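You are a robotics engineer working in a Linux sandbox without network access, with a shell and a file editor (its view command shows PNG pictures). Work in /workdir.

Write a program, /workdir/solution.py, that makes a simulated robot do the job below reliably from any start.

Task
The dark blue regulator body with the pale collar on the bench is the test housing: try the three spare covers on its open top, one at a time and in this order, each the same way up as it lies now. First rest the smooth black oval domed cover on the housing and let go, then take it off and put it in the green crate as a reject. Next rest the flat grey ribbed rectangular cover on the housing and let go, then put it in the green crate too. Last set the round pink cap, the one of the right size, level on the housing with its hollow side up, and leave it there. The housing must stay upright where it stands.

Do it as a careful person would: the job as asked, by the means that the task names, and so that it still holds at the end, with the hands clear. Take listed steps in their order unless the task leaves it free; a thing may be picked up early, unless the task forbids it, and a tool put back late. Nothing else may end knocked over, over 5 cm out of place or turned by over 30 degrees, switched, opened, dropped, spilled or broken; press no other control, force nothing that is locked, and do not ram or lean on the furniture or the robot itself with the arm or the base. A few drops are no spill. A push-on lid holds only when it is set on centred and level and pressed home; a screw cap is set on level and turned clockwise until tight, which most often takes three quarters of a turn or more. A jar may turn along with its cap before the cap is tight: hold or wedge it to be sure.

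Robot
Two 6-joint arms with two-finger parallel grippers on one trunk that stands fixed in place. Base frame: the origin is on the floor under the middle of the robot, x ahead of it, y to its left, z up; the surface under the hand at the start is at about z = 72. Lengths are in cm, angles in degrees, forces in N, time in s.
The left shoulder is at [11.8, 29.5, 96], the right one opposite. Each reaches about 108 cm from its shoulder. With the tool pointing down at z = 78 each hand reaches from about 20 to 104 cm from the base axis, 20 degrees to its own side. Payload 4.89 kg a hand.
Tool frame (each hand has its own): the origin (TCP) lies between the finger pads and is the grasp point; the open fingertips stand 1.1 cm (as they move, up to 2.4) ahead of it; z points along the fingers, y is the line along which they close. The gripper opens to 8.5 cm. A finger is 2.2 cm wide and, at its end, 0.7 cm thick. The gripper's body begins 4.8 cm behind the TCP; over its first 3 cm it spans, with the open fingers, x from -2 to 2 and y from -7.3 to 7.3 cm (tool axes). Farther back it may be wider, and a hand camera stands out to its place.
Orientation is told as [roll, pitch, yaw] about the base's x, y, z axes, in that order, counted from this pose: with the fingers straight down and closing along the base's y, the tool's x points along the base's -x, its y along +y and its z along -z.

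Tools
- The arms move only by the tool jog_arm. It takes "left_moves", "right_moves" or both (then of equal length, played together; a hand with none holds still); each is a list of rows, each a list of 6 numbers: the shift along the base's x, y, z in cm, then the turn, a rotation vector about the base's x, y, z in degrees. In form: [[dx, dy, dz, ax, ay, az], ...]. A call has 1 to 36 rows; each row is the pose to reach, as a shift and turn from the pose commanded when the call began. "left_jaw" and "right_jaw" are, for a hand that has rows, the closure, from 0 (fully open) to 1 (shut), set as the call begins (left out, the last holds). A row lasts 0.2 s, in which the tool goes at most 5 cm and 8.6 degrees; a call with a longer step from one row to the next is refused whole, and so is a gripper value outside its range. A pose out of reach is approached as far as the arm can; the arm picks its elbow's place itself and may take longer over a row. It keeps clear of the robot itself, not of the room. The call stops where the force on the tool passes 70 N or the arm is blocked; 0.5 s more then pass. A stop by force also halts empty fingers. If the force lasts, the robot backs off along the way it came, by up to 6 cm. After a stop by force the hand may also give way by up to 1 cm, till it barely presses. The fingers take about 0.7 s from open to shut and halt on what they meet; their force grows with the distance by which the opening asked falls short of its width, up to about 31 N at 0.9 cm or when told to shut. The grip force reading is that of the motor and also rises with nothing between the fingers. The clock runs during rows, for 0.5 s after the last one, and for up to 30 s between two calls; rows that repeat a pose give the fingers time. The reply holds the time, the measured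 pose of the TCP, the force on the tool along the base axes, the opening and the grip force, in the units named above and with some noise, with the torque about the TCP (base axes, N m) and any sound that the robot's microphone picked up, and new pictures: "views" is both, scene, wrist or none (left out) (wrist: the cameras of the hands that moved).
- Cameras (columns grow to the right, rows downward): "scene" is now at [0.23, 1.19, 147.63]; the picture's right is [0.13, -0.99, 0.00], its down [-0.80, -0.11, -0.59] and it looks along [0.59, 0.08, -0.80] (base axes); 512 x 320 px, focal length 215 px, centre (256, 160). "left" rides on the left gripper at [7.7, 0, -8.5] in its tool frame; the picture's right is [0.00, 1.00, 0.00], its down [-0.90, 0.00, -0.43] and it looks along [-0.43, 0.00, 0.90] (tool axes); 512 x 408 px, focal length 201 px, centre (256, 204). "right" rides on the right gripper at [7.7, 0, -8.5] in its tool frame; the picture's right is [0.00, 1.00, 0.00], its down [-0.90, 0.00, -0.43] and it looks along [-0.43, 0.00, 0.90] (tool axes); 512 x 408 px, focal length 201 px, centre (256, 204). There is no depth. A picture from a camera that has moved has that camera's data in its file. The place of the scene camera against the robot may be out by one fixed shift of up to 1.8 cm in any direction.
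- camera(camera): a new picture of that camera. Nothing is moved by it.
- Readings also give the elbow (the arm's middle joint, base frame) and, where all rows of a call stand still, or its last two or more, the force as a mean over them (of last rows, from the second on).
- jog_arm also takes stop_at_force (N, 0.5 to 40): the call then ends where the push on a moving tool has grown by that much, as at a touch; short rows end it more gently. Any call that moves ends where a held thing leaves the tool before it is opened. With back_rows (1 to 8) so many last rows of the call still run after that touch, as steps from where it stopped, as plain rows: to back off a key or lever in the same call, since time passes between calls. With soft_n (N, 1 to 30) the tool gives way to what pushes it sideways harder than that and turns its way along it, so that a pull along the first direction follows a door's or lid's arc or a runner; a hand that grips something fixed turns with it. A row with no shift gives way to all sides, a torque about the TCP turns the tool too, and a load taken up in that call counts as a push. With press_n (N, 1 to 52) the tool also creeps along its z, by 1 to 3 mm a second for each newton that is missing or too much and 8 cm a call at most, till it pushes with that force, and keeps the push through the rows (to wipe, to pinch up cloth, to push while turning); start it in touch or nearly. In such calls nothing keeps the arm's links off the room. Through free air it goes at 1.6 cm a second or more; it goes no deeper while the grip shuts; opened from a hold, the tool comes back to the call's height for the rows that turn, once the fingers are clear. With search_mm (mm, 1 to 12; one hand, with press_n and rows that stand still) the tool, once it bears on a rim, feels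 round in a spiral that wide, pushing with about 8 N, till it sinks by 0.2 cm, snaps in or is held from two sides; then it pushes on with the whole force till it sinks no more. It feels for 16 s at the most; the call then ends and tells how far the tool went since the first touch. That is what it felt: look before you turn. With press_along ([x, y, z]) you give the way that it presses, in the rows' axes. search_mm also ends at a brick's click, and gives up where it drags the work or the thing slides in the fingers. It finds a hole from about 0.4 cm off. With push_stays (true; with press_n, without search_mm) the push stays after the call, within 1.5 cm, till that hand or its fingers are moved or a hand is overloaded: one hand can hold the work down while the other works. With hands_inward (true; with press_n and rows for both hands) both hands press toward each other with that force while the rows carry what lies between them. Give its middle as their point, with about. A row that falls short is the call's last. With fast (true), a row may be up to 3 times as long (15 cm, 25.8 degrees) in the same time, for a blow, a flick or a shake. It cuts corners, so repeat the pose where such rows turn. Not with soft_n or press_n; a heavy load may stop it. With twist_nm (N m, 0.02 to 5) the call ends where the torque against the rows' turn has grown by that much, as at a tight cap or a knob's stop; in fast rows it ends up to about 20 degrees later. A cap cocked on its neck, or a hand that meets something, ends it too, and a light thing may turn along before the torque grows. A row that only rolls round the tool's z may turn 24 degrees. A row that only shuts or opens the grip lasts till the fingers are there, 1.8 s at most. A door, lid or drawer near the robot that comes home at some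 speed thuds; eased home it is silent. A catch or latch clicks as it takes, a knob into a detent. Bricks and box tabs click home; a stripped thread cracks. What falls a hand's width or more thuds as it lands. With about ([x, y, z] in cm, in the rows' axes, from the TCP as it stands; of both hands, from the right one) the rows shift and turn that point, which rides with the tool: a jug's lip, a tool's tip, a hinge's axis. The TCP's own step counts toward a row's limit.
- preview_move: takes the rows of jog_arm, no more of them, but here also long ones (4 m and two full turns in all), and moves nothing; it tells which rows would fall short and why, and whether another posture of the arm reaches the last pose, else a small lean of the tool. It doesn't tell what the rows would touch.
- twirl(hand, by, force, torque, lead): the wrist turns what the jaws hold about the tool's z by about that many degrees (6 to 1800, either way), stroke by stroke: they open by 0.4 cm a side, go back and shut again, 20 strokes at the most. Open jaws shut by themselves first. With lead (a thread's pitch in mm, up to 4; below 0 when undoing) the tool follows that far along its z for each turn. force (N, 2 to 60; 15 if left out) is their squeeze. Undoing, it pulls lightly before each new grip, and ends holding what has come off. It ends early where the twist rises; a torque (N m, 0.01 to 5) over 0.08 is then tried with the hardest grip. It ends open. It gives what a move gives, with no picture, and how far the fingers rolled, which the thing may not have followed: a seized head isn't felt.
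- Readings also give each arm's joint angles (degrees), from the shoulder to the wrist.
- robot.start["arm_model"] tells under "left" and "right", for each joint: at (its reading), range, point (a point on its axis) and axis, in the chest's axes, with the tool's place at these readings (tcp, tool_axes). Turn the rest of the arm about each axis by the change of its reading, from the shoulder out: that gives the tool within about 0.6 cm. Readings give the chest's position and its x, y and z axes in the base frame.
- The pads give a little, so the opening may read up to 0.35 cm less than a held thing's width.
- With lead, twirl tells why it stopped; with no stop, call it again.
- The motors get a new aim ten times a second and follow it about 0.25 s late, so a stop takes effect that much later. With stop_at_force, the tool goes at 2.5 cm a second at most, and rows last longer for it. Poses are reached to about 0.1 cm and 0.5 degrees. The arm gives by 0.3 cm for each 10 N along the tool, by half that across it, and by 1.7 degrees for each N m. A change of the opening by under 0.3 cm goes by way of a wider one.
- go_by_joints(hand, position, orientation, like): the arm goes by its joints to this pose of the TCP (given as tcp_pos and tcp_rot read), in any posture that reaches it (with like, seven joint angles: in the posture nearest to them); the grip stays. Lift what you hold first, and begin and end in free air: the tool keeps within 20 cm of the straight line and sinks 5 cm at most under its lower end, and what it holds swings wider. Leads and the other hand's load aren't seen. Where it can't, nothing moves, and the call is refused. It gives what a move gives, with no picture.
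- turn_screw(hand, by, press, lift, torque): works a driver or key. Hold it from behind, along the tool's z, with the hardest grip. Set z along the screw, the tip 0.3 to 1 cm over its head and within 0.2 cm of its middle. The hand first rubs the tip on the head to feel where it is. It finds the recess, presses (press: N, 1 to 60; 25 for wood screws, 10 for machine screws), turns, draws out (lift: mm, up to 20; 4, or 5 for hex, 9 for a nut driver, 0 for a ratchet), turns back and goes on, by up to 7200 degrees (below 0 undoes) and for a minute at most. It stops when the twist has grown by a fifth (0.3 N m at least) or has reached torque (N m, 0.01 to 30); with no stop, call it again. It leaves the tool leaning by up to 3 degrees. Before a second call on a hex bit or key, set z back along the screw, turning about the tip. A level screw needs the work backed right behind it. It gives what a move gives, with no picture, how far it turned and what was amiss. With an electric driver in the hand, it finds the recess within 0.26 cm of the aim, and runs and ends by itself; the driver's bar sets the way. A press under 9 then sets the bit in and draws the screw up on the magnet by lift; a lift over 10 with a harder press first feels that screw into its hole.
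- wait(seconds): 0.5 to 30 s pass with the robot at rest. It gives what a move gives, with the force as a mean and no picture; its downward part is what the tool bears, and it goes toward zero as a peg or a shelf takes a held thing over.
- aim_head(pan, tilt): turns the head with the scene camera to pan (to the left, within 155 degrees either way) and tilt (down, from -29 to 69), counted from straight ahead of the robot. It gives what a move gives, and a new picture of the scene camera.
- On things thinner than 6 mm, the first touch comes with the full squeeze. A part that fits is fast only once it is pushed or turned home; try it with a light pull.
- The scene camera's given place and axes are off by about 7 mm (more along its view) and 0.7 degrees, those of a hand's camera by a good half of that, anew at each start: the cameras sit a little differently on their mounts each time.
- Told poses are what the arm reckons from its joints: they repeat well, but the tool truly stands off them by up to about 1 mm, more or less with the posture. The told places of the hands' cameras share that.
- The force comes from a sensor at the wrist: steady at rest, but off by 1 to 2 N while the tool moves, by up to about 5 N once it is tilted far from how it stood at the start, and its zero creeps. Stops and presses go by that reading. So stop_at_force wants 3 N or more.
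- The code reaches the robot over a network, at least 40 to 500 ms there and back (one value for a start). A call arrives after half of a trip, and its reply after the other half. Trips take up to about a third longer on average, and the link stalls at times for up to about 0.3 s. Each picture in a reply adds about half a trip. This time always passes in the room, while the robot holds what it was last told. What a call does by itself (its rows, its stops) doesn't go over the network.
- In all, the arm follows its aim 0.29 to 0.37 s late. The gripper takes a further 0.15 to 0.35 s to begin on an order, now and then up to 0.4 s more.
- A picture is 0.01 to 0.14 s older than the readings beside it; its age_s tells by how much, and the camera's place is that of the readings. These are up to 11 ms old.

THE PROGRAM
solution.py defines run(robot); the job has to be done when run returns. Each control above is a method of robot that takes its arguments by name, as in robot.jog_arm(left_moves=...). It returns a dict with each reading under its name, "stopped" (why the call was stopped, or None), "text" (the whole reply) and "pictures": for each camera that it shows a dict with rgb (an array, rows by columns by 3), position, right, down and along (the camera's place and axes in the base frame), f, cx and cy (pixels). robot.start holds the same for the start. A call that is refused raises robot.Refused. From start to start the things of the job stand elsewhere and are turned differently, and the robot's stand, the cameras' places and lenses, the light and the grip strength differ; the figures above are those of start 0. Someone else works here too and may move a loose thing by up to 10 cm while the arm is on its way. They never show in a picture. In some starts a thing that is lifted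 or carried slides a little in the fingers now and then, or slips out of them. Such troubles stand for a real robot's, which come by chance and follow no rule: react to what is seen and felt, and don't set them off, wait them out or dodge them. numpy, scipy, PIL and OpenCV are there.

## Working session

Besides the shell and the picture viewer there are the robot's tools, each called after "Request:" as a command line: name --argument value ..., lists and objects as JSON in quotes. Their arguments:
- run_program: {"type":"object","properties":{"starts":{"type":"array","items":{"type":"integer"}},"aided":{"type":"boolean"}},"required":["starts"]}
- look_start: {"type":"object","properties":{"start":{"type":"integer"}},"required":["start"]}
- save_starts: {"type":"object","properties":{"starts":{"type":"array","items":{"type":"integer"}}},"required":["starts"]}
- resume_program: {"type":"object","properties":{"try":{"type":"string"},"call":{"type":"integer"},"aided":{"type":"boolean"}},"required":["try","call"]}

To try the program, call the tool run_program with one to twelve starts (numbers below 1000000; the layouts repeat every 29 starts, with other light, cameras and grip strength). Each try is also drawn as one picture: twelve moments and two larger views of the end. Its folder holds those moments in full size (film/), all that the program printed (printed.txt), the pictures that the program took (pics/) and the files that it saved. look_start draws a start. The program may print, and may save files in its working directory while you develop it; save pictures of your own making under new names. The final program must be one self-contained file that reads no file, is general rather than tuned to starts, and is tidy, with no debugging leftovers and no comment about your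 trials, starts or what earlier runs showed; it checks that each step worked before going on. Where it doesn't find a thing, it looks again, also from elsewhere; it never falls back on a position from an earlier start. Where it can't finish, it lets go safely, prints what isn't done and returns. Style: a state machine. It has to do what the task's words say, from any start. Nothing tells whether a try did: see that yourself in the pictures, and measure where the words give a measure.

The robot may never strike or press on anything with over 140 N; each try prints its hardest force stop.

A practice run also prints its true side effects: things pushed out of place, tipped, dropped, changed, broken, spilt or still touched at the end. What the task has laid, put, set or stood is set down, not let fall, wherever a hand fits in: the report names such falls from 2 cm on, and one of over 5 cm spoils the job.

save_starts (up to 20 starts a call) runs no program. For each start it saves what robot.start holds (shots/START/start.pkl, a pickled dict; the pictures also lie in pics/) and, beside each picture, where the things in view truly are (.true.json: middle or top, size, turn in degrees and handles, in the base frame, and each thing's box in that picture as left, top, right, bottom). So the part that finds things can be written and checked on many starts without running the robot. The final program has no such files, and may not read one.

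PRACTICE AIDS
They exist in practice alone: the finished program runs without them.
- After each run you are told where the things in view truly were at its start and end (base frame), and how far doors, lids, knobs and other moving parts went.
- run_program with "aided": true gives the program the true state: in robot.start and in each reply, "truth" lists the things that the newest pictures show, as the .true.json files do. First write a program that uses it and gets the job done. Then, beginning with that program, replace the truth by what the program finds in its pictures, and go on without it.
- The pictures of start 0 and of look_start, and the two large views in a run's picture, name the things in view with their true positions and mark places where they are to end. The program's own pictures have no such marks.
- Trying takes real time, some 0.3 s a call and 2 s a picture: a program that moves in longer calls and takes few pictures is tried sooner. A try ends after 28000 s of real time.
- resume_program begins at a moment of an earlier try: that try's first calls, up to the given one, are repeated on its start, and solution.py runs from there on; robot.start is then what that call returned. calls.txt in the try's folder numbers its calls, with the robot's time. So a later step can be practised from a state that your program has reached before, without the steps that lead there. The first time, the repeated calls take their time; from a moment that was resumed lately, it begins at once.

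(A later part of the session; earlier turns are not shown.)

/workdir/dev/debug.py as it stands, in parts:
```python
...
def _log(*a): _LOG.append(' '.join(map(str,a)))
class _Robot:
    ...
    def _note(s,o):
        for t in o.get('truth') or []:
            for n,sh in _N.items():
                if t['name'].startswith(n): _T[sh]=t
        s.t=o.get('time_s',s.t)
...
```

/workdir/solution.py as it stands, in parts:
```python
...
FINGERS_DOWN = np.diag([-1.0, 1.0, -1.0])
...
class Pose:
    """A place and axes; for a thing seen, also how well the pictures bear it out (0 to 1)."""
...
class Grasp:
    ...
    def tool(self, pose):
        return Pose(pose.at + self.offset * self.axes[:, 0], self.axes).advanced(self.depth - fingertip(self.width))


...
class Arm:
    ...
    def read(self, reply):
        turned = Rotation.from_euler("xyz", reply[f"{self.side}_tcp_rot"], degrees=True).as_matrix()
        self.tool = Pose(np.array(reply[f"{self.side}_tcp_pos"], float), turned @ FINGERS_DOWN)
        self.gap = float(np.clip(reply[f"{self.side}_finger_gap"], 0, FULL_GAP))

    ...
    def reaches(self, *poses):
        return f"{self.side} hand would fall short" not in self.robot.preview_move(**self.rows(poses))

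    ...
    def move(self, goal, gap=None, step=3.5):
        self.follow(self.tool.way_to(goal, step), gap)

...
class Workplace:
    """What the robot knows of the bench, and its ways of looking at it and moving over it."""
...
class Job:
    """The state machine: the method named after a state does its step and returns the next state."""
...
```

```bash
cd /workdir && cat src/f_job.py dev/debug.py
```

```text
# ------------------------------------------------------------------------------------- the job

class State(Enum):
    SURVEY = auto()     # calibrate, and find the crate and the housing
    LOCATE = auto()     # find the cover whose turn it is
    PICK = auto()       # take it from where it lies
    TURN_OVER = auto()  # pass a cover that has landed upside down to the other hand
    LAY_DOWN = auto()   # lay a badly held cover on the bench, to take it anew
    TRY_ON = auto()     # rest it on the housing and let go
    INSPECT = auto()    # see that it rests there
    REJECT = auto()     # set it down in the crate and see that it is there
    NEXT = auto()       # go on to the next cover, or take the hand away
    RECOVER = auto()    # get free after a setback
    GIVE_UP = auto()    # let go safely
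    END = auto()


@dataclass
class Cover:
    shape: Shape
    reject: bool
    tried: bool = False
    fallen: bool = False
    setbacks: int = 0
    failed_grasps: list = field(default_factory=list)


class Job:
    """The state machine: the method named after a state does its step and returns the next state."""
    PATIENCE = 8  # setbacks with one cover

    def __init__(self, robot):
        self.robot, self.place = robot, Workplace(robot)
        self.hand, self.helper = self.place.hand, self.place.helper
        self.covers = [Cover(DOME, reject=True), Cover(PLATE, reject=True), Cover(CAP, reject=False)]
        self.surveyed = False

    @property
    def cover(self):
        return self.covers[0]

    @property
    def seat(self):
        """The middle of the housing's open top."""
        housing = self.place.poses[HOUSING]
        return housing.at + HOUSING.half[2] * UP

    def run(self):
        state = State.SURVEY
        while state is not State.END:
            try:
                state = getattr(self, state.name.lower())()
            except (Setback, self.robot.Refused) as trouble:
                state = self.after_setback(state, trouble)
        for cover in self.covers:
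            step = "put in the crate" if cover.tried else "tried on the housing" if cover.reject else "left on the housing"
            print(f"Not done: the {cover.shape.name} has not been {step}.")
        if not self.covers:
            print("Done: both rejects were tried and are in the crate, and the pink cap is on the housing.")

    def after_setback(self, state, trouble):
        print(f"Setback in {state.name}: {trouble}")
        if state is State.GIVE_UP or not self.covers:
            return State.END
        cover = self.cover
        if isinstance(trouble, Dropped):
            cover.fallen, cover.failed_grasps = True, []
            self.place.poses[cover.shape] = Pose(self.place.on_bench(cover.shape, trouble.where), np.eye(3))
        cover.setbacks += 1
        return State.RECOVER if cover.setbacks <= self.PATIENCE else State.GIVE_UP

    def with_cover_in_hand(self):
        if self.cover.tried:
            return State.REJECT
        tilt = Pose(MIDDLE, FINGERS_DOWN).carrying(self.hand.load.pose).tilt
        return State.TRY_ON if tilt < 30 else State.TURN_OVER if tilt > 168 else State.LAY_DOWN

    def survey(self):
        self.place.survey()
        self.place.find(CRATE)
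        self.place.measure_housing()
        self.surveyed = True
        return State.LOCATE

    def locate(self):
        cover = self.cover
        pose = self.place.find(cover.shape, cover.fallen)
        if cover.tried and self.place.in_crate(pose.at) and len(cover.failed_grasps) >= 3:
            print(f"The {cover.shape.name} fell into the crate and cannot be taken up to be set down properly.")
            return State.NEXT
        return State.PICK

    def pick(self):
        place, hand, cover, shape = self.place, self.hand, self.cover, self.cover.shape
        known = place.poses[shape]
        seated = apart(known.at, self.seat) < 2 and shape.foot(known) > self.seat[2] - 1
        ground = place.bench if seated else shape.foot(known)
        obstacles = place.obstacles(but=shape)
        obstacles = obstacles[obstacles[:, 2] > max(place.bench + 1.3, ground + 0.9)]
        grasp = next((grasp for grasp in grasps(hand.model, shape, known, obstacles, ground, cover.failed_grasps)[:20]
                      if hand.reaches(grasp.tool(known))), None)
        if grasp is None:
            raise Setback(f"the {shape.name} is out of reach")

        over = place.vantage(at_height(known.at, shape.top(known) + 6), heading(grasp.axes[:, 1]) - 90)
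        views = [place.look_from(over, grasp.opening)]
        pose = fit(views, shape, known)
        if pose.trust < LIKELY or apart(pose.at, known.at) > 1.0:
            raise Setback(f"the {shape.name} was no longer where it had been seen")
        height = -(pose.to_base(shape.body) - pose.at) @ grasp.axes[:, 2]
        swing = fingertip(grasp.width) - fingertip(grasp.opening)
        hover = grasp.tool(pose).advanced(swing - grasp.depth - height.max() - 1.0)
        hover = hover.advanced(-max(hand.bulk().overlap(nearby(obstacles, pose.at), hover, 0.3) + 0.5, 0))
        place.travel(hand, hover)
        views.append(place.look())
        last = fit(views[1:], shape, pose)
        if last.trust < LIKELY or apart(last.at, pose.at) > 0.8:
            raise Setback(f"the {shape.name} was no longer where it had been seen")
        pose = place.poses[shape] = fit(views, shape, pose, reach=4)

        cover.failed_grasps.append(grasp.axes[:, 1])
        deepest = grasp.tool(pose).advanced(swing)
        hand.move(deepest.advanced(deepest.to_own(hand.tool.at)[2]))
        hand.feel(deepest)
        short = -deepest.to_own(hand.tool.at)[2]
        if short > grasp.depth + 0.25:
            raise Setback(f"a finger met something above the edge of the {shape.name}")
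        hand.move(deepest.advanced(-short - swing - 0.06))
        hand.grip(shape, pose, grasp.width)
        cover.failed_grasps.clear()
        hand.move(hand.tool.shifted(2.5 * UP), step=1.0)
        return self.with_cover_in_hand()

    def turn_over(self):
        """The hands meet level and face to face, so the right one holds the cover from its other side."""
        place, hand, helper, shape = self.place, self.hand, self.helper, self.cover.shape
        place.look()
        between = np.array([48.0, 0.0, place.bench + 40])
        giving, taking = turn(-35 * UP) @ turn(-90 * X) @ FINGERS_DOWN, tool_axes(55, -90)
        offer = Pose(between - giving @ hand.load.pose.at, giving)
        place.travel(hand, Pose(offer.advanced(-6).at, tool_axes(-35)))
        hand.move(offer)
        width = min(np.ptp(hand.load.pose.to_base(shape.body)[:, 0]), FULL_GAP)
        take = Pose(between, taking).advanced(0.5 - fingertip(width))
        helper.move(Pose(take.advanced(-18).at + 5 * UP, tool_axes(55)), width + 1.8)
        helper.move(take.advanced(-4))
        if helper.feel(take):
            raise Setback("the right hand met something on its way to the cover")
        helper.grip(shape, hand.held, width)
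        hand.release()
        hand.draw_back(8)
        hand.move(ASIDE["left"])
        helper.move(Pose(between, FINGERS_DOWN))
        return State.LAY_DOWN

    def lay_down(self):
        self.cover.fallen = True
        arm = self.helper if self.helper.load else self.hand
        self.place.lay_down(arm)
        if arm is self.helper:
            self.place.travel(arm, ASIDE["right"])
        return State.LOCATE

    def try_on(self):
        place, hand = self.place, self.hand
        obstacles, bulk = nearby(place.obstacles(but=HOUSING), self.seat), hand.bulk(FULL_GAP)
        yaw = min((0, -30, 30, -60, 60, -90, 90),
                  key=lambda yaw: max(bulk.overlap(obstacles, hand.resting(self.seat, yaw), 1.0), -0.5))
        place.travel(hand, hand.resting(self.seat, yaw).shifted(2 * UP))
        if not place.still_there(HOUSING, [place.look()], tolerance=0.35):
            place.measure_housing()
            raise Setback("the housing had to be measured again")
        rest = hand.resting(self.seat, yaw)
        hand.move(rest.shifted(1.4 * UP))
        place.poses[self.cover.shape] = hand.set_down(rest)
        return State.INSPECT

    def inspect(self):
        place, cover, shape = self.place, self.cover, self.cover.shape
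        views = [place.look(), place.look_from(place.vantage(self.seat + (2 * shape.half[2] + 6) * UP))]
        left = place.poses[shape].levelled()
        pose = fit(views, shape, Pose(at_height(left.at, self.seat[2] + shape.half[2]), left.axes), tilt_play=1.0)
        cover.fallen = pose.trust < LIKELY or abs(pose.at[2] - shape.half[2] - self.seat[2]) > 0.8
        if cover.fallen:
            raise Setback(f"the {shape.name} was not seen to rest on the housing")
        place.poses[shape] = pose
        if cover.reject:
            cover.tried = True
            return State.PICK
        cover.fallen = fit(views, shape, pose.flipped()).trust > pose.trust
        for view in views:
            view.hide(pose.to_base(shape.skin))
        if not place.still_there(HOUSING, views, tolerance=1.0):
            raise Setback("the housing was not seen upright under the cap")
        if cover.fallen or pose.tilt > LEVEL or apart(pose.at, self.seat) > 0.4:
            raise Setback("the cap does not lie level, centred and hollow side up")
        return State.NEXT

    def reject(self):
        place, hand, shape = self.place, self.hand, self.cover.shape

        def free_slot():
            crate = place.poses[CRATE]
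            yaw = wrap(heading(crate.axes[:, 1]), 180)
            spots = [crate.to_base(np.array([along, 0, CRATE_FLOOR])) + 3 * turn(yaw * UP) @ X for along in (-6, 6)]
            taken = [pose.at for other, pose in place.poses.items() if other not in (shape, CRATE)]
            spot = min(spots, key=lambda spot: (any(apart(spot, at) < 9 for at in taken), apart(spot, self.seat)))
            return hand.resting(at_height(spot, place.bench + CRATE.half[2] + CRATE_FLOOR), yaw, most_lean=10)

        rest = free_slot()
        if not place.still_there(CRATE, [place.look_from(Pose(at_height(rest.at, place.bench + 26), rest.axes))], 2.0):
            place.find(CRATE)
        rest = free_slot()
        place.travel(hand, rest.shifted(2.5 * UP))
        left = place.poses[shape] = hand.set_down(rest)
        floor = place.bench + CRATE.half[2] + CRATE_FLOOR
        view = place.look_from(Pose(at_height(rest.at, place.bench + 21), rest.axes))
        seen = sightings([view], shape, at_height(left.at, floor + shape.half[2]), 6)
        self.cover.fallen = not (seen and seen[0].trust > LIKELY and place.in_crate(seen[0].at))
        if self.cover.fallen:
            raise Setback(f"the {shape.name} was not seen in the crate")
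        place.poses[shape] = seen[0]
        return State.NEXT

    def next(self):
        self.covers.pop(0)
        if self.covers:
            return State.LOCATE
        self.place.travel(self.hand, Pose(MIDDLE + 35 * UP, FINGERS_DOWN))
        return State.END

    def recover(self):
        if self.hand.load and self.helper.load:
            self.helper.release()
        for arm in (self.helper, self.hand):
            if not arm.load and np.linalg.norm(arm.tool.at - ASIDE[arm.side].at) > 1:
                arm.release()
                arm.draw_back(6)
                if arm is self.helper or self.helper.load:
                    self.place.travel(arm, ASIDE[arm.side])
        if not self.surveyed:
            return State.SURVEY
        if self.helper.load:
            return State.LAY_DOWN
        return self.with_cover_in_hand() if self.hand.load else State.LOCATE

    def give_up(self):
        for arm in (self.helper, self.hand):
            if arm.load:
                self.place.lay_down(arm)
            arm.release()
            self.place.travel(arm, ASIDE[arm.side])
        return State.END


def run(robot):
    Job(robot).run()


# ======== dev wrapper
import pickle as _pk, time as _tm, traceback as _tb
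np.set_printoptions(precision=2,suppress=True,linewidth=200)
_N={'domed':DOME,'ribbed':PLATE,'bottle':CAP,'regulator body':HOUSING,'green crate':CRATE}
_T={}; _LOG=[]; _SHOTS=[]; _CUR={}
def _log(*a): _LOG.append(' '.join(map(str,a)))
class _Robot:
    def __init__(s,r): s._r=r; s.t=0; s._note(r.start)
    def _note(s,o):
        for t in o.get('truth') or []:
            for n,sh in _N.items():
                if t['name'].startswith(n): _T[sh]=t
        s.t=o.get('time_s',s.t)
    def __getattr__(s,k):
        f=getattr(s._r,k)
        if k in('start','Refused'): return f
        def g(**kw):
            o=f(**kw); s._note(o); _CUR['calls']=_CUR.get('calls',0)+1
            if o.get('stopped'):
                sd='right' if 'right_moves' in kw else 'left'; _log('    stop',o['stopped'].split(': ',1)[-1][22:42],o[sd+'_tcp_pos'],o[sd+'_ft_force'],o[sd+'_finger_gap'])
            return o
        return g
def _cmp(sh,p):
    t=_T.get(sh); s=f"{sh.name[:7]} {p.at} tilt {p.tilt:.0f} trust {p.trust:.2f}"
    return s+(f" err {p.at-t['centre']} ttilt {t['tilt']}" if t else '')
def _wrap(name):
    f=getattr(Job,name)
    def g(self):
        _CUR['state']=name; sh=self.cover.shape; _CUR['shape']=sh
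        _log(f"{name.upper()} {sh.name[:5]} t={self.robot.t:.0f} call={_CUR.get('calls',0)} shot={len(_SHOTS)}")
        try: r=f(self)
        except Exception as e: _log('    !!',e); raise
        P=self.place.poses
        for s in (list(P) if name=='survey' else [sh,HOUSING] if name=='try_on' else [sh] if name in('locate','pick','inspect','reject') else []): _log('   ',_cmp(s,P[s]))
        return r
    setattr(Job,name,g)
for _s in State:
    if _s is not State.END: _wrap(_s.name.lower())
_pic=Workplace.picture
def _picture(self):
    p=_pic(self); q={k:v for k,v in p.items() if k!='tool'}
    _SHOTS.append(dict(tag=_CUR['state'],name=[n for n in _N if _N[n] is _CUR['shape']][0],pic=q,tool=(p['tool'].at,p['tool'].axes),truth={n:_T[s] for n,s in _N.items() if s in _T},poses={n:(self.poses[s].at,self.poses[s].axes) for n,s in _N.items() if s in self.poses},held=(self.hand.held.at,self.hand.held.axes) if self.hand.load else None)); return p
Workplace.picture=_picture
_lk=Workplace.look
def _look(self):
    old=self.hand.load.pose if self.hand.load else None
    v=_lk(self)
    if self.hand.load: _log('    held',_cmp(self.hand.load.shape,self.hand.held),'slid',self.hand.load.pose.at-old.at)
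    return v
Workplace.look=_look
_st=Workplace.study
def _study(self,sh,g):
    p=_st(self,sh,g); _log('    study from',g.at,round(g.trust,2),'->',_cmp(sh,p)); return p
Workplace.study=_study
_gr=Arm.grip
def _grip(self,sh,p,w):
    try: _gr(self,sh,p,w)
    finally: _log(f'    grip w {w:.1f} gap {self.gap:.2f} yaw {wrap(heading(self.tool.axes[:,1])-90):.0f} lean {180-self.tool.tilt:.0f} rel',self.tool.to_own(p.at))
Arm.grip=_grip
_STAGE=[]
def run(robot):
    job=Job(_Robot(robot)); t=_tm.process_time()
    for f in _STAGE: f(job)
    try: job.run()
    except Exception: _log(_tb.format_exc()); raise
    finally:
        _log('end t',job.robot.t,'cpu',round(_tm.process_time()-t)); open('log.txt','w').write('\n'.join(_LOG)+'\n'); p=job.place
        for x in _SHOTS: x['pic']['rgb']=cv2.imencode('.png',x['pic']['rgb'])[1]
        _pk.dump(dict(shots=_SHOTS,cal=(p.mount,p.bench,p.gains),relief=p.relief.grid[...,2].astype('f4')),open('data.pkl','wb'))
```

```bash
cd /workdir && cat src/*.py > solution.py && python -m pyflakes solution.py; python -c "import ast;ast.parse(open('solution.py').read())"; awk 'length>120' solution.py | wc -l; cat dev/brief.py; nproc
```

```text
4
import sys,re
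for d in sys.argv[1:]:
    print('==',d); L=open(d+'/log.txt').read().split('\n'); head=''
    for l in L:
        if l[:1].isupper(): head=l; continue
        m=re.search(r'err \[\s*(\S+)\s+(\S+)',l); t=re.search(r'trust (\S+)',l); tt=re.search(r'ttilt (\d+)',l)
        odd='!!' in l or 'study' in l or l.startswith('end') or 'File' in l or (m and max(abs(float(m[1])),abs(float(m[2])))>0.3) or (t and float(t[1])<0.55) or (tt and int(tt[1])>4) or ('stop' in l and 'changed' not in l) or ('grip' in l and 'lean 0' not in l)
        if odd: print(head,'|',re.sub(' +',' ',l)); head=' '
2
python3.13: No module named pyflakes
```

Request:
run_program --starts '[100,101,102,103,104,105]'

```text
start 100: the program ran to its end; ended at 268 s after 157 calls; force stops 0; side effects: none; picture: runs/012_start100/film.png
truly, at the start (base frame, cm): domed plastic cover middle [47.3, 8.9, 73.4], turned -165.0 degrees; regulator body middle [86.4, 22.2, 74.6], turned -100.0 degrees; crate plastic top [40.5, -19.1, 73.2], turned -90.0 degrees; ribbed plastic cover middle [62.3, 18.9, 72.6], turned -13.0 degrees; bottle cap middle [45.9, 31.0, 72.8], turned 128.0 degrees; green crate middle [40.5, -19.1, 80.5], turned -90.0 degrees; broken plastic housing middle [69.9, -17.0, 73.4], turned 156.0 degrees; yellow sack end middle [71.7, -4.9, 72.2], turned -90.0 degrees; plastic chip middle [75.2, -13.8, 72.9], turned -87.0 degrees; grey sack end middle [75.3, -24.2, 72.2], turned -90.0 degrees; cold chisel middle [78.8, -6.6, 73.1], turned -99.0 degrees
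truly, at the end (base frame, cm): domed plastic cover middle [43.5, -13.2, 74.6], turned -75.0 degrees; regulator body middle [86.4, 22.2, 74.6], turned -100.0 degrees; crate plastic top [40.5, -19.1, 73.2], turned -90.0 degrees; ribbed plastic cover middle [43.5, -25.1, 73.4], turned -91.0 degrees; bottle cap middle [86.4, 22.2, 77.7], turned 128.0 degrees; plastic ring middle [72.4, 17.8, 72.8], turned -96.0 degrees; trodden yellow sack middle [68.9, 32.7, 72.2], turned -90.0 degrees; club hammer middle [66.7, 7.0, 73.9], turned -93.0 degrees; threaded plastic ring middle [79.0, 27.0, 74.1], turned -1.0 degrees; plastic collar middle [86.4, 22.2, 76.2], turned -100.0 degrees; plastic cap middle [77.0, 32.5, 73.2], turned 146.0 degrees; small pawl middle [81.5, 14.2, 72.2], turned 57.0 degrees; zinc shard middle [81.0, 7.7, 73.0], turned -87.0 degrees; threaded plastic ring middle [79.6, 34.2, 74.3], turned 2.0 degrees; hex nut middle [84.6, 18.5, 72.3], turned -62.0 degrees; valve spindle middle [87.7, 30.2, 73.2], turned -89.0 degrees
truly, parts that move: red regulator knob turns from 0 (shut) to 90 (open) degrees: -0 at the start, -0 to -0 on the way, -0 at the end; pliers handle turns from 0 (shut) to 28 (open) degrees: 0 at the start, 0 to 0 on the way, 0 at the end
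Done: both rejects were tried and are in the crate, and the pink cap is on the housing.

start 101: the program ran to its end; ended at 282 s after 159 calls; force stops 0; side effects: none; picture: runs/012_start101/film.png
truly, at the start (base frame, cm): domed plastic cover middle [44.7, 22.5, 73.4], turned -146.0 degrees; regulator body middle [86.4, 22.2, 74.6], turned -100.0 degrees; crate plastic top [40.5, -19.1, 73.2], turned -90.0 degrees; ribbed plastic cover middle [61.0, 18.0, 72.6], turned -90.0 degrees; bottle cap middle [53.4, 21.6, 72.8], turned 178.0 degrees; green crate middle [40.5, -19.1, 80.5], turned -90.0 degrees; trodden yellow sack middle [68.9, 32.7, 72.2], turned -90.0 degrees
truly, at the end (base frame, cm): domed plastic cover middle [43.4, -12.7, 74.6], turned -103.0 degrees; regulator body middle [86.4, 22.2, 74.6], turned -100.0 degrees; crate plastic top [40.5, -19.1, 73.2], turned -90.0 degrees; ribbed plastic cover middle [43.4, -25.0, 73.4], turned -90.0 degrees; bottle cap middle [86.5, 22.2, 77.7], turned 103.0 degrees; plastic ring middle [72.4, 17.8, 72.8], turned -96.0 degrees; trodden yellow sack middle [68.9, 32.7, 72.2], turned -90.0 degrees; club hammer middle [66.7, 7.0, 73.9], turned -93.0 degrees; threaded plastic ring middle [79.0, 27.0, 74.1], turned -1.0 degrees; plastic collar middle [86.4, 22.2, 76.2], turned -100.0 degrees; plastic cap middle [77.0, 32.6, 73.2], turned 146.0 degrees; small pawl middle [81.5, 14.3, 72.2], turned 57.0 degrees; zinc shard middle [81.0, 7.7, 73.0], turned -87.0 degrees; threaded plastic ring middle [79.6, 34.2, 74.3], turned 3.0 degrees; hex nut middle [84.6, 18.6, 72.3], turned -62.0 degrees; valve spindle middle [87.7, 30.2, 73.2], turned -89.0 degrees
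truly, parts that move: orange regulator knob turns from 0 (shut) to 90 (open) degrees: 0 at the start, 0 to 0 on the way, 0 at the end; red regulator knob turns from 0 (shut) to 90 (open) degrees: -0 at the start, -0 to -0 on the way, -0 at the end; pliers handle turns from 0 (shut) to 28 (open) degrees: 0 at the start, 0 to 0 on the way, 0 at the end
Done: both rejects were tried and are in the crate, and the pink cap is on the housing.

start 102: the program ran to its end; ended at 266 s after 158 calls; force stops 0; side effects: none; picture: runs/012_start102/film.png
truly, at the start (base frame, cm): domed plastic cover middle [45.1, 11.4, 73.4], turned 126.0 degrees; regulator body middle [86.4, 17.2, 74.6], turned -100.0 degrees; crate plastic top [40.5, -24.1, 73.2], turned -90.0 degrees; ribbed plastic cover middle [61.0, 13.0, 72.6], turned -90.0 degrees; bottle cap middle [45.3, 34.2, 72.8], turned 67.0 degrees; green crate middle [40.5, -24.1, 80.5], turned -90.0 degrees; broken plastic housing middle [69.9, -22.0, 73.4], turned 156.0 degrees
truly, at the end (base frame, cm): domed plastic cover middle [43.5, -18.3, 74.6], turned 105.0 degrees; regulator body middle [86.4, 17.2, 74.6], turned -99.0 degrees; crate plastic top [40.5, -24.1, 73.2], turned -90.0 degrees; ribbed plastic cover middle [43.2, -30.1, 73.4], turned -90.0 degrees; bottle cap middle [86.6, 17.2, 77.7], turned 97.0 degrees; trodden yellow sack middle [68.9, 27.7, 72.2], turned -90.0 degrees; plastic ring middle [72.4, 12.8, 72.8], turned -96.0 degrees; threaded plastic ring middle [79.0, 22.0, 74.1], turned -1.0 degrees; plastic cap middle [77.0, 27.6, 73.2], turned 146.0 degrees; threaded plastic ring middle [79.6, 29.2, 74.3], turned 3.0 degrees; plastic collar middle [86.4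, 17.2, 76.2], turned -99.0 degrees; club hammer middle [66.7, 2.0, 73.9], turned -93.0 degrees; valve spindle middle [87.7, 25.2, 73.2], turned -89.0 degrees; small pawl middle [81.5, 9.3, 72.2], turned 57.0 degrees; threaded plastic ring middle [83.8, 27.3, 73.0], turned -92.0 degrees; hex nut middle [84.6, 13.6, 72.3], turned -62.0 degrees
truly, parts that move: orange regulator knob turns from 0 (shut) to 90 (open) degrees: 0 at the start, 0 to 0 on the way, 0 at the end; red regulator knob turns from 0 (shut) to 90 (open) degrees: -0 at the start, -0 to -0 on the way, -0 at the end; pliers handle turns from 0 (shut) to 28 (open) degrees: 0 at the start, 0 to 0 on the way, 0 at the end
Done: both rejects were tried and are in the crate, and the pink cap is on the housing.

start 103: the program ran to its end; ended at 82 s after 49 calls; force stops 0; side effects: none; picture: runs/012_start103/film.png
truly, at the start (base frame, cm): domed plastic cover middle [42.8, 13.4, 73.4], turned 120.0 degrees; regulator body middle [81.4, 12.2, 74.6], turned -100.0 degrees; crate plastic top [35.5, -29.1, 73.2], turned -90.0 degrees; ribbed plastic cover middle [59.4, 7.9, 72.6], turned -168.0 degrees; bottle cap middle [40.4, 32.3, 72.8], turned 4.0 degrees; green crate middle [35.5, -29.1, 80.5], turned -90.0 degrees; yellow sack end middle [66.7, -14.9, 72.2], turned -90.0 degrees; broken plastic housing middle [64.9, -27.0, 73.4], turned 156.0 degrees; club hammer middle [61.7, -3.0, 73.9], turned -93.0 degrees; plastic chip middle [70.2, -23.7, 72.9], turned -86.0 degrees; cold chisel middle [73.8, -16.6, 73.1], turned -99.0 degrees; trodden yellow sack middle [63.9, 22.7, 72.2], turned -90.0 degrees
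truly, at the end (base frame, cm): domed plastic cover middle [42.8, 13.4, 73.4], turned 120.0 degrees; regulator body middle [81.4, 12.2, 74.6], turned -100.0 degrees; crate plastic top [35.5, -29.1, 73.2], turned -90.0 degrees; ribbed plastic cover middle [59.4, 7.9, 72.6], turned -168.0 degrees; bottle cap middle [40.4, 32.3, 72.8], turned 4.0 degrees; open cream sack middle [45.7, 67.5, 81.6], turned -90.0 degrees
Setback in SURVEY: the left hand fell short
Setback in RECOVER: the left hand fell short
Setback in RECOVER: the left hand fell short
Setback in RECOVER: the left hand fell short
Setback in RECOVER: the left hand fell short
Setback in RECOVER: the left hand fell short
Setback in RECOVER: the left hand fell short
Setback in RECOVER: the left hand fell short
Setback in RECOVER: the left hand fell short
Not done: the black domed cover has not been tried on the housing.
Not done: the grey ribbed cover has not been tried on the housing.
Not done: the pink cap has not been left on the housing.

start 104: the program ran to its end; ended at 100 s after 54 calls; force stops 0; side effects: none; picture: runs/012_start104/film.png
truly, at the start (base frame, cm): domed plastic cover middle [50.5, 9.1, 73.4], turned -59.0 degrees; regulator body middle [91.4, 17.2, 74.6], turned -100.0 degrees; crate plastic top [45.5, -24.1, 73.2], turned -90.0 degrees; ribbed plastic cover middle [66.0, 13.0, 72.6], turned -90.0 degrees; bottle cap middle [55.8, 23.0, 72.8], turned -90.0 degrees; green crate middle [45.5, -24.1, 80.5], turned -90.0 degrees
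truly, at the end (base frame, cm): domed plastic cover middle [50.5, 9.1, 73.4], turned -59.0 degrees; regulator body middle [91.4, 17.2, 74.6], turned -100.0 degrees; crate plastic top [45.5, -24.1, 73.2], turned -90.0 degrees; ribbed plastic cover middle [66.0, 13.0, 72.6], turned -90.0 degrees; bottle cap middle [55.8, 23.0, 72.8], turned -90.0 degrees; open cream sack middle [55.7, 72.5, 81.6], turned -90.0 degrees
truly, parts that move: orange regulator knob turns from 0 (shut) to 90 (open) degrees: 0 at the start, 0 to 0 on the way, 0 at the end
Setback in SURVEY: the left hand fell short
Setback in RECOVER: the left hand fell short
Setback in RECOVER: the left hand fell short
Setback in RECOVER: the left hand fell short
Setback in RECOVER: the left hand fell short
Setback in RECOVER: the left hand fell short
Setback in RECOVER: the left hand fell short
Setback in RECOVER: the left hand fell short
Setback in RECOVER: the left hand fell short
Not done: the black domed cover has not been tried on the housing.
Not done: the grey ribbed cover has not been tried on the housing.
Not done: the pink cap has not been left on the housing.

start 105: the program ran to its end; ended at 366 s after 200 calls; force stops 0; side effects: none; picture: runs/012_start105/film.png
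truly, at the start (base frame, cm): domed plastic cover middle [40.6, 8.2, 73.4], turned 119.0 degrees; regulator body middle [81.4, 17.2, 74.6], turned -100.0 degrees; crate plastic top [35.5, -24.1, 73.2], turned -90.0 degrees; ribbed plastic cover middle [59.1, 15.2, 72.6], turned -131.0 degrees; bottle cap middle [47.6, 38.7, 72.8], turned 30.0 degrees; yellow sack end middle [66.7, -9.9, 72.2], turned -90.0 degrees; broken plastic housing middle [64.9, -22.0, 73.4], turned 156.0 degrees; green crate middle [35.5, -24.1, 80.5], turned -90.0 degrees; club hammer middle [61.7, 2.0, 73.9], turned -93.0 degrees; plastic chip middle [70.2, -18.8, 72.9], turned -87.0 degrees; cold chisel middle [73.8, -11.6, 73.1], turned -99.0 degrees; cap nut middle [69.6, 3.7, 72.7], turned -79.0 degrees; pipe bush middle [76.3, -3.4, 73.6], turned -77.0 degrees; grey sack end middle [70.3, -29.2, 72.2], turned -90.0 degrees; plastic chip middle [78.1, -6.7, 72.3], turned -77.0 degrees; broken pipe clamp middle [76.0, -21.4, 72.6], turned -76.0 degrees
truly, at the end (base frame, cm): domed plastic cover middle [38.7, -18.2, 74.6], turned -136.0 degrees; regulator body middle [81.4, 17.2, 74.6], turned -100.0 degrees; crate plastic top [35.5, -24.1, 73.2], turned -90.0 degrees; ribbed plastic cover middle [38.7, -30.2, 73.4], turned -90.0 degrees; bottle cap middle [81.5, 17.1, 77.7], turned -84.0 degrees; plastic ring middle [67.4, 12.8, 72.8], turned -96.0 degrees; threaded plastic ring middle [74.0, 22.0, 74.1], turned -1.0 degrees; trodden yellow sack middle [63.9, 27.7, 72.2], turned -90.0 degrees; plastic collar middle [81.4, 17.2, 76.2], turned -100.0 degrees; plastic cap middle [72.0, 27.5, 73.2], turned 146.0 degrees; threaded plastic ring middle [74.6, 29.2, 74.3], turned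 3.0 degrees; club hammer middle [61.7, 2.0, 73.9], turned -93.0 degrees; valve spindle middle [82.7, 25.2, 73.2], turned -89.0 degrees; small pawl middle [76.5, 9.2, 72.2], turned 57.0 degrees; threaded plastic ring middle [78.8, 27.3, 73.0], turned -92.0 degrees; hex nut middle [79.6, 13.5, 72.3], turned -62.0 degrees
truly, parts that move: orange regulator knob turns from 0 (shut) to 90 (open) degrees: 0 at the start, 0 to 0 on the way, 0 at the end; red regulator knob turns from 0 (shut) to 90 (open) degrees: -0 at the start, -0 to -0 on the way, -0 at the end; pliers handle turns from 0 (shut) to 28 (open) degrees: 0 at the start, 0 to 0 on the way, 0 at the end
Setback in TRY_ON: it slipped out of the fingers
Setback in PICK: the pink cap was no longer where it had been seen
Done: both rejects were tried and are in the crate, and the pink cap is on the housing.
```

```bash
cd /workdir && ls runs/012_start103 runs/012_start103/pics; cut -c1-330 runs/012_start103/calls.txt | sed -n 25,40p; echo; cut -c1-330 runs/012_start104/calls.txt | sed -n 28,44p
```

```text
runs/012_start103:
calls.txt
film
film.png
pics
printed.txt
solution.py

runs/012_start103/pics:
000_left.json
000_left.png
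000_right.json
000_right.png
000_scene.json
000_scene.png
001_scene.json
001_scene.png
002_scene.json
002_scene.png
006_left.json
006_left.png
008_left.json
008_left.png
010_left.json
010_left.png
013_left.json
013_left.png
015_left.json
015_left.png
017_left.json
017_left.png
020_left.json
020_left.png
022_left.json
022_left.png
025_left.json
025_left.png
027_left.json
027_left.png
030_left.json
030_left.png
032_left.json
032_left.png
25 36.1 s camera
26 37.8 s jog_arm
27 37.9 s camera
28 51.3 s preview_move
29 56.4 s jog_arm
30 57.3 s jog_arm
31 58.3 s jog_arm
32 59.3 s jog_arm
33 60.2 s jog_arm
34 61.3 s jog_arm
35 62.3 s jog_arm
36 63.3 s jog_arm
37 64.2 s jog_arm
38 65.2 s jog_arm
39 66.2 s jog_arm
40 67.2 s jog_arm

28 58.4 s preview_move
29 63.4 s jog_arm
30 63.7 s camera
31 65.6 s jog_arm
32 65.9 s camera
33 66.6 s preview_move
34 71.5 s jog_arm
35 72.6 s jog_arm
36 74.0 s jog_arm
37 75.1 s jog_arm
38 76.4 s jog_arm
39 77.5 s jog_arm
40 78.9 s jog_arm
41 80.0 s jog_arm
42 81.3 s jog_arm
43 82.5 s jog_arm
44 83.7 s jog_arm
```

View /workdir/runs/012_start103/film.png

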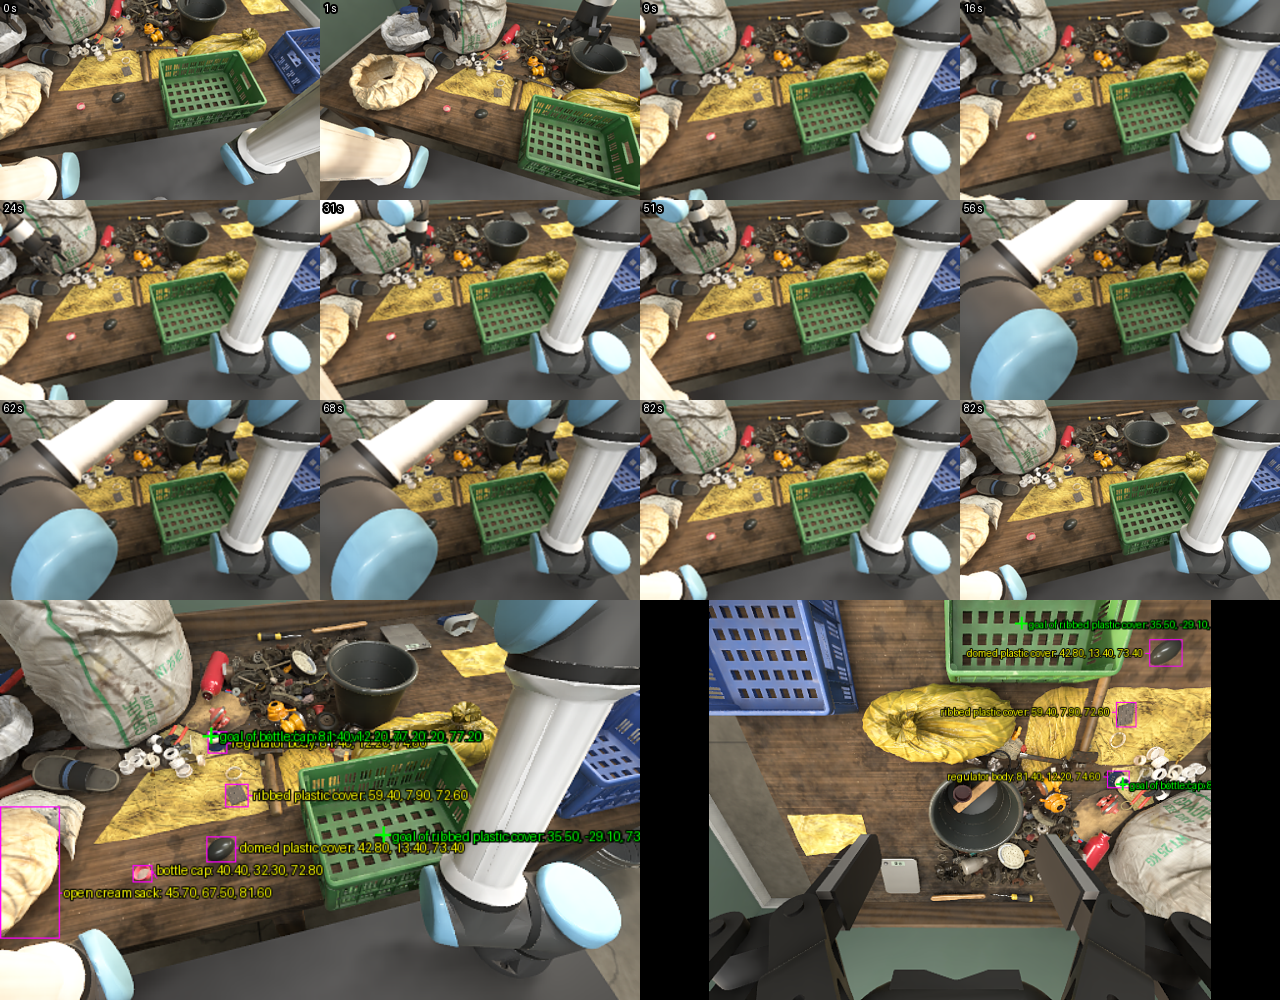

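```bash
cd /workdir && python - <<'E'
s=open('dev/debug.py').read()
s=s.replace("""o=f(**kw); s._note(o); _CUR['calls']""","""o=f(**kw); s._note(o); _CUR['text']=o.get('text') if isinstance(o,dict) else o; _CUR['calls']""")
s=s.replace("_STAGE=[]\n","""_fo=Arm.follow
def _follow(self,poses,gap=None):
    try: _fo(self,poses,gap)
    except Setback as e:
        if not isinstance(e,Dropped): _log('    !! follow',e,'goal',poses[-1].at,'at',self.tool.at,'n',len(poses),'maxz',max(p.at[2] for p in poses),'TEXT',str(_CUR['text'])[:900].replace('\\n',' | '))
        raise
Arm.follow=_follow
_STAGE=[]
""")
open('dev/debug.py','w').write(s)
E
cat src/*.py dev/debug.py > solution.py; cat >> solution.py <<'E'
Job.PATIENCE=1
E
```

```text
(no output)
```

Request:
run_program --starts '[103,104]' --aided true

```text
start 103: the program ran to its end; ended at 72 s after 35 calls; force stops 0; side effects: none; picture: runs/013_start103/film.png
truly, at the start (base frame, cm): domed plastic cover middle [42.8, 13.4, 73.4], turned 120.0 degrees; regulator body middle [81.4, 12.2, 74.6], turned -100.0 degrees; crate plastic top [35.5, -29.1, 73.2], turned -90.0 degrees; ribbed plastic cover middle [59.4, 7.9, 72.6], turned -168.0 degrees; bottle cap middle [40.4, 32.3, 72.8], turned 4.0 degrees; green crate middle [35.5, -29.1, 80.5], turned -90.0 degrees; yellow sack end middle [66.7, -14.9, 72.2], turned -90.0 degrees; broken plastic housing middle [64.9, -27.0, 73.4], turned 156.0 degrees; club hammer middle [61.7, -3.0, 73.9], turned -93.0 degrees; plastic chip middle [70.2, -23.7, 72.9], turned -86.0 degrees; cold chisel middle [73.8, -16.6, 73.1], turned -99.0 degrees; trodden yellow sack middle [63.9, 22.7, 72.2], turned -90.0 degrees
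truly, at the end (base frame, cm): domed plastic cover middle [42.8, 13.4, 73.4], turned 120.0 degrees; regulator body middle [81.4, 12.2, 74.6], turned -100.0 degrees; crate plastic top [35.5, -29.1, 73.2], turned -90.0 degrees; ribbed plastic cover middle [59.4, 7.9, 72.6], turned -168.0 degrees; bottle cap middle [40.4, 32.3, 72.8], turned 4.0 degrees; open cream sack middle [45.7, 67.5, 81.6], turned -90.0 degrees
Setback in SURVEY: the left hand fell short
Setback in RECOVER: the left hand fell short
Not done: the black domed cover has not been tried on the housing.
Not done: the grey ribbed cover has not been tried on the housing.
Not done: the pink cap has not been left on the housing.

start 104: the program ran to its end; ended at 86 s after 40 calls; force stops 0; side effects: none; picture: runs/013_start104/film.png
truly, at the start (base frame, cm): domed plastic cover middle [50.5, 9.1, 73.4], turned -59.0 degrees; regulator body middle [91.4, 17.2, 74.6], turned -100.0 degrees; crate plastic top [45.5, -24.1, 73.2], turned -90.0 degrees; ribbed plastic cover middle [66.0, 13.0, 72.6], turned -90.0 degrees; bottle cap middle [55.8, 23.0, 72.8], turned -90.0 degrees; green crate middle [45.5, -24.1, 80.5], turned -90.0 degrees
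truly, at the end (base frame, cm): domed plastic cover middle [50.5, 9.1, 73.4], turned -59.0 degrees; regulator body middle [91.4, 17.2, 74.6], turned -100.0 degrees; crate plastic top [45.5, -24.1, 73.2], turned -90.0 degrees; ribbed plastic cover middle [66.0, 13.0, 72.6], turned -90.0 degrees; bottle cap middle [55.8, 23.0, 72.8], turned -90.0 degrees; open cream sack middle [55.7, 72.5, 81.6], turned -90.0 degrees
truly, parts that move: orange regulator knob turns from 0 (shut) to 90 (open) degrees: 0 at the start, 0 to 0 on the way, 0 at the end
Setback in SURVEY: the left hand fell short
Setback in RECOVER: the left hand fell short
Not done: the black domed cover has not been tried on the housing.
Not done: the grey ribbed cover has not been tried on the housing.
Not done: the pink cap has not been left on the housing.
```

```bash
cd /workdir && cut -c1-1100 runs/013_start103/log.txt | head -8; cut -c1-1100 runs/013_start104/log.txt | head -8; cat dev/rel.py; python dev/rel.py runs/013_*
```

```text
SURVEY black t=0 call=0 shot=0
    !! follow the left hand fell short goal [ 38.82 -32.47 106.1 ] at [ 39.37 -31.44 105.95] n 21 maxz 106.09891303043246 TEXT time_s: 59.6 | left_tcp_pos: [39.37, -31.44, 105.95] | left_tcp_rot: [-0.1, -0.2, -0.2] | left_ft_force: [0.0, 0.3, 0.0] | left_torque: [-0.05, 0.01, 0.0] | left_finger_gap: 8.51 | left_grasp_force: 0.0 | left_joint angles: [56.0, 45.9, 0.0, 37.4, 83.5, 90.1, 55.8] | left_elbow: [22.51, 16.28, 125.61] | left hand out of reach, approached as far as the arm can: row 21 (row 21: the arm would meet the other arm; short by 1.2 cm and 0.0 degrees) | right_tcp_pos: [63.92, -46.03, 134.96] | right_tcp_rot: [0.0, 0.0, 0.0] | right_ft_force: [0.3, 0.0, 0.1] | right_torque: [-0.01, 0.06, 0.0] | right_finger_gap: 8.51 | right_grasp_force: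 0.0 | right_joint angles: [-17.3, 20.8, 0.0, 32.4, 53.2, 90.0, -17.3] | right_elbow: [20.6, -45.79, 135.7] | left joints allow a turn about the tool's z of: [230.0, -120.0] | chest position: [0.0, -0.01, 96.0] | chest axes: [[1.0, -0.0001, 0.0], [0.0001, 1.0, 0.0001], [0.0, -0.0001, 1.0]] | head pan, tilt:
    !! the left hand fell short
RECOVER black t=60 call=29 shot=12
    !! follow the left hand fell short goal [ 39.38 -31.41 111.95] at [ 39.39 -31.42 106.18] n 4 maxz 111.94992689211618 TEXT time_s: 61.6 | left_tcp_pos: [39.39, -31.42, 106.18] | left_tcp_rot: [-0.2, -0.2, -0.2] | left_ft_force: [0.3, 0.0, -0.5] | left_torque: [0.01, 0.03, 0.0] | left_finger_gap: 8.51 | left_grasp_force: 0.0 | left_joint angles: [56.0, 45.9, 0.0, 37.1, 83.3, 90.1, 55.8] | left_elbow: [22.51, 16.28, 125.61] | left hand out of reach, approached as far as the arm can: row 1 (row 1: the arm would meet the other arm; short by 1.3 cm and 0.0 degrees) | right_tcp_pos: [63.94, -46.0, 134.96] | right_tcp_rot: [0.0, 0.0, 0.0] | right_ft_force: [0.1, -0.1, -0.3] | right_torque: [0.01, 0.04, 0.0] | right_finger_gap: 8.51 | right_grasp_force: 0.1 | right_joint angles: [-17.3, 20.9, 0.0, 32.4, 53.2, 90.0, -17.3] | right_elbow: [20.69, -45.8, 135.69] | left joints allow a turn about the tool's z of: [230.0, -120.0] | chest position: [0.0, -0.0, 96.0] | chest axes: [[1.0, 0.0, 0.0], [0.0, 1.0, 0.0], [0.0, 0.0, 1.0]] | head pan, tilt: [-15.0, 54.9]
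    !! the left hand fell short
GIVE_UP black t=62 call=31 shot=12
end t 71.8 cpu 17
SURVEY black t=0 call=0 shot=0
    !! follow the left hand fell short goal [92.5  14.7  92.97] at [91.67 14.09 93.14] n 19 maxz 105.37120125923465 TEXT time_s: 74.0 | left_tcp_pos: [91.67, 14.09, 93.14] | left_tcp_rot: [-0.2, -0.5, -0.1] | left_ft_force: [-0.5, 0.6, -0.1] | left_torque: [-0.08, -0.11, 0.0] | left_finger_gap: 8.52 | left_grasp_force: 0.1 | left_joint angles: [9.5, 73.8, 0.0, 2.3, 76.6, 89.9, 9.4] | left_elbow: [46.1, 34.61, 107.8] | left hand out of reach, approached as far as the arm can: row 19 (row 19: joint 3 at its end (1 is at the shoulder); short by 1.1 cm and 0.0 degrees) | right_tcp_pos: [64.06, -45.99, 135.01] | right_tcp_rot: [0.0, 0.0, 0.0] | right_ft_force: [-0.1, 0.6, -0.2] | right_torque: [-0.09, 0.0, 0.0] | right_finger_gap: 8.52 | right_grasp_force: 0.0 | right_joint angles: [-17.3, 21.0, 0.0, 32.2, 53.1, 90.0, -17.2] | right_elbow: [20.8, -45.79, 135.71] | left joints allow a turn about the tool's z of: [180.0, -160.0] | chest position: [-0.01, 0.02, 96.0] | chest axes: [[1.0, 0.0001, -0.0001], [-0.0001, 1.0, -0.0001], [0.0001, 0.0001, 1.0]] | 
    !! the left hand fell short
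RECOVER black t=74 call=34 shot=14
    !! follow the left hand fell short goal [91.59 14.1  99.15] at [91.46 14.13 94.28] n 5 maxz 99.1498446459348 TEXT time_s: 76.4 | left_tcp_pos: [91.46, 14.13, 94.28] | left_tcp_rot: [-0.2, -0.7, -0.1] | left_ft_force: [-0.4, 0.0, -0.4] | left_torque: [0.0, -0.08, 0.02] | left_finger_gap: 8.52 | left_grasp_force: 0.1 | left_joint angles: [9.5, 73.6, 0.0, 1.2, 75.4, 89.9, 9.4] | left_elbow: [46.11, 34.62, 107.99] | left hand out of reach, approached as far as the arm can: row 2 (row 2: joint 3 at its end (1 is at the shoulder); short by 1.3 cm and 0.0 degrees) | right_tcp_pos: [64.03, -46.02, 135.01] | right_tcp_rot: [0.0, 0.0, 0.0] | right_ft_force: [0.2, 0.4, -0.5] | right_torque: [-0.05, 0.01, 0.02] | right_finger_gap: 8.52 | right_grasp_force: 0.1 | right_joint angles: [-17.3, 21.0, 0.0, 32.2, 53.1, 90.0, -17.2] | right_elbow: [20.71, -45.81, 135.7] | left joints allow a turn about the tool's z of: [180.0, -160.0] | chest position: [-0.02, 0.01, 96.0] | chest axes: [[1.0, 0.0, 0.0], [0.0, 1.0, 0.0], [0.0, 0.0, 1.0]] | head pan, tilt: [-15.
    !! the left hand fell short
GIVE_UP black t=76 call=36 shot=14
end t 85.5 cpu 18
exec(open('dev/common.py').read())
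ims=[]
for r in sys.argv[1:]:
    H=pickle.load(open(r+'/data.pkl','rb'))['relief'].T[::-1,::-1]
    im=cv2.applyColorMap(np.clip((H-71)/14*255,0,255).astype(np.uint8),cv2.COLORMAP_TURBO); im[H<=0]=0; im[H>85]=255; ims.append(im[40:240,40:250])
mont(ims,'dev/a.png',4,2)
```

View /workdir/dev/a.png

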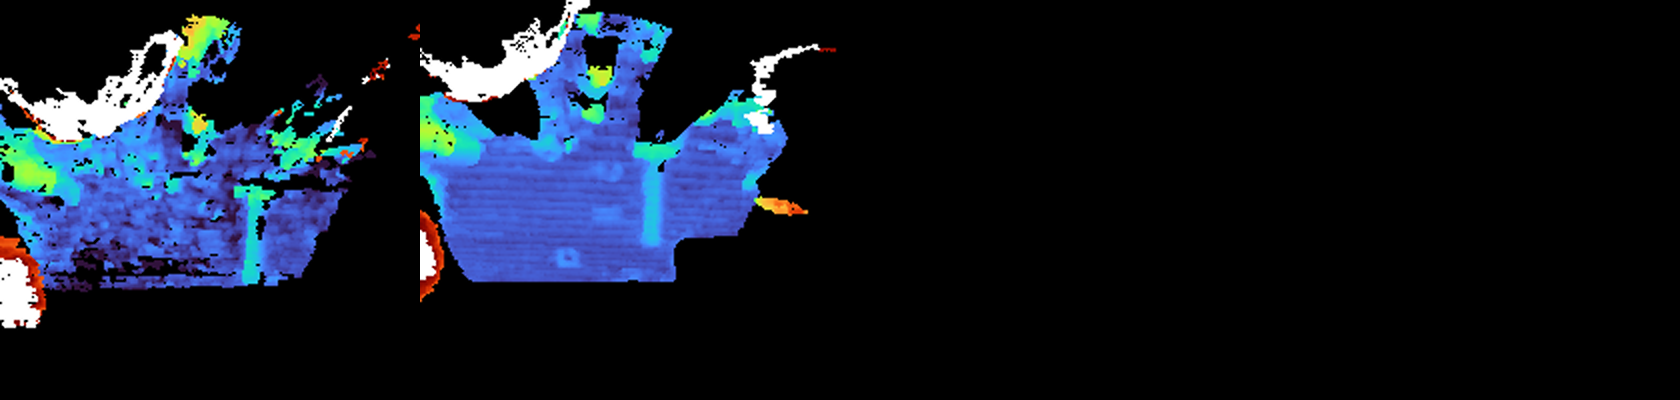

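```bash
cd /workdir && cat src/*.py > solution.py && cat >> solution.py <<'E'
def run(robot):
    p=Workplace(robot)
    ims=[robot.aim_head(pan=pan,tilt=t)["pictures"]["scene"] for pan,t in((-50,35),(-100,35))]
    cv2.imwrite('side.png',np.hstack([i['rgb'] for i in ims])[...,::-1])
    print([(i['position'],i['right'],i['down'],i['along'],i['f']) for i in ims])
    for park in [(64,-46,135),(56,-58,130),(48,-66,125)]:
        p.helper.move(Pose(np.array(park,float),FINGERS_DOWN))
        print(park)
        for z in (106,98,90,78):
            print(' z',z,[''.join('#.'[p.hand.reaches(Pose(np.array([x,y,z],float),FINGERS_DOWN))] for y in (-25,-32,-39,-46)) for x in (24,38,52)])
E
```

```text
(no output)
```

Request:
run_program --starts '[100]' --aided true

```text
start 100: the program ran to its end; ended at 27 s after 149 calls; force stops 0; side effects: none; picture: runs/014_start100/film.png
truly, at the start (base frame, cm): domed plastic cover middle [47.3, 8.9, 73.4], turned -165.0 degrees; regulator body middle [86.4, 22.2, 74.6], turned -100.0 degrees; crate plastic top [40.5, -19.1, 73.2], turned -90.0 degrees; ribbed plastic cover middle [62.3, 18.9, 72.6], turned -13.0 degrees; bottle cap middle [45.9, 31.0, 72.8], turned 128.0 degrees; green crate middle [40.5, -19.1, 80.5], turned -90.0 degrees; broken plastic housing middle [69.9, -17.0, 73.4], turned 156.0 degrees; yellow sack end middle [71.7, -4.9, 72.2], turned -90.0 degrees; plastic chip middle [75.2, -13.8, 72.9], turned -87.0 degrees; grey sack end middle [75.3, -24.2, 72.2], turned -90.0 degrees; cold chisel middle [78.8, -6.6, 73.1], turned -99.0 degrees
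truly, at the end (base frame, cm): domed plastic cover middle [47.3, 8.9, 73.4], turned -165.0 degrees; regulator body middle [86.4, 22.2, 74.6], turned -100.0 degrees; crate plastic top [40.5, -19.1, 73.2], turned -90.0 degrees; ribbed plastic cover middle [62.3, 18.9, 72.6], turned -13.0 degrees; bottle cap middle [45.9, 31.0, 72.8], turned 128.0 degrees
[(array([ -1.57,  -8.4 , 150.89]), array([-0.7669, -0.6418,  0.    ]), array([-0.3677,  0.4393, -0.8196]), array([ 0.526 , -0.6285, -0.5729]), 237.5), (array([-10.5 , -10.79, 150.89]), array([-0.9848,  0.1738,  0.    ]), array([ 0.0996,  0.5641, -0.8197]), array([-0.1425, -0.8072, -0.5728]), 237.5)]
(64, -46, 135)
 z 106 ['####', '.###', '.###']
 z 98 ['####', '...#', '..##']
 z 90 ['####', '...#', '..##']
 z 78 ['.###', '...#', '..##']
(56, -58, 130)
 z 106 ['####', '..##', '.###']
 z 98 ['####', '...#', '..##']
 z 90 ['####', '...#', '..##']
 z 78 ['####', '...#', '..##']
(48, -66, 125)
 z 106 ['####', '..##', '.###']
 z 98 ['####', '...#', '..##']
 z 90 ['####', '...#', '..##']
 z 78 ['####', '...#', '..##']
```

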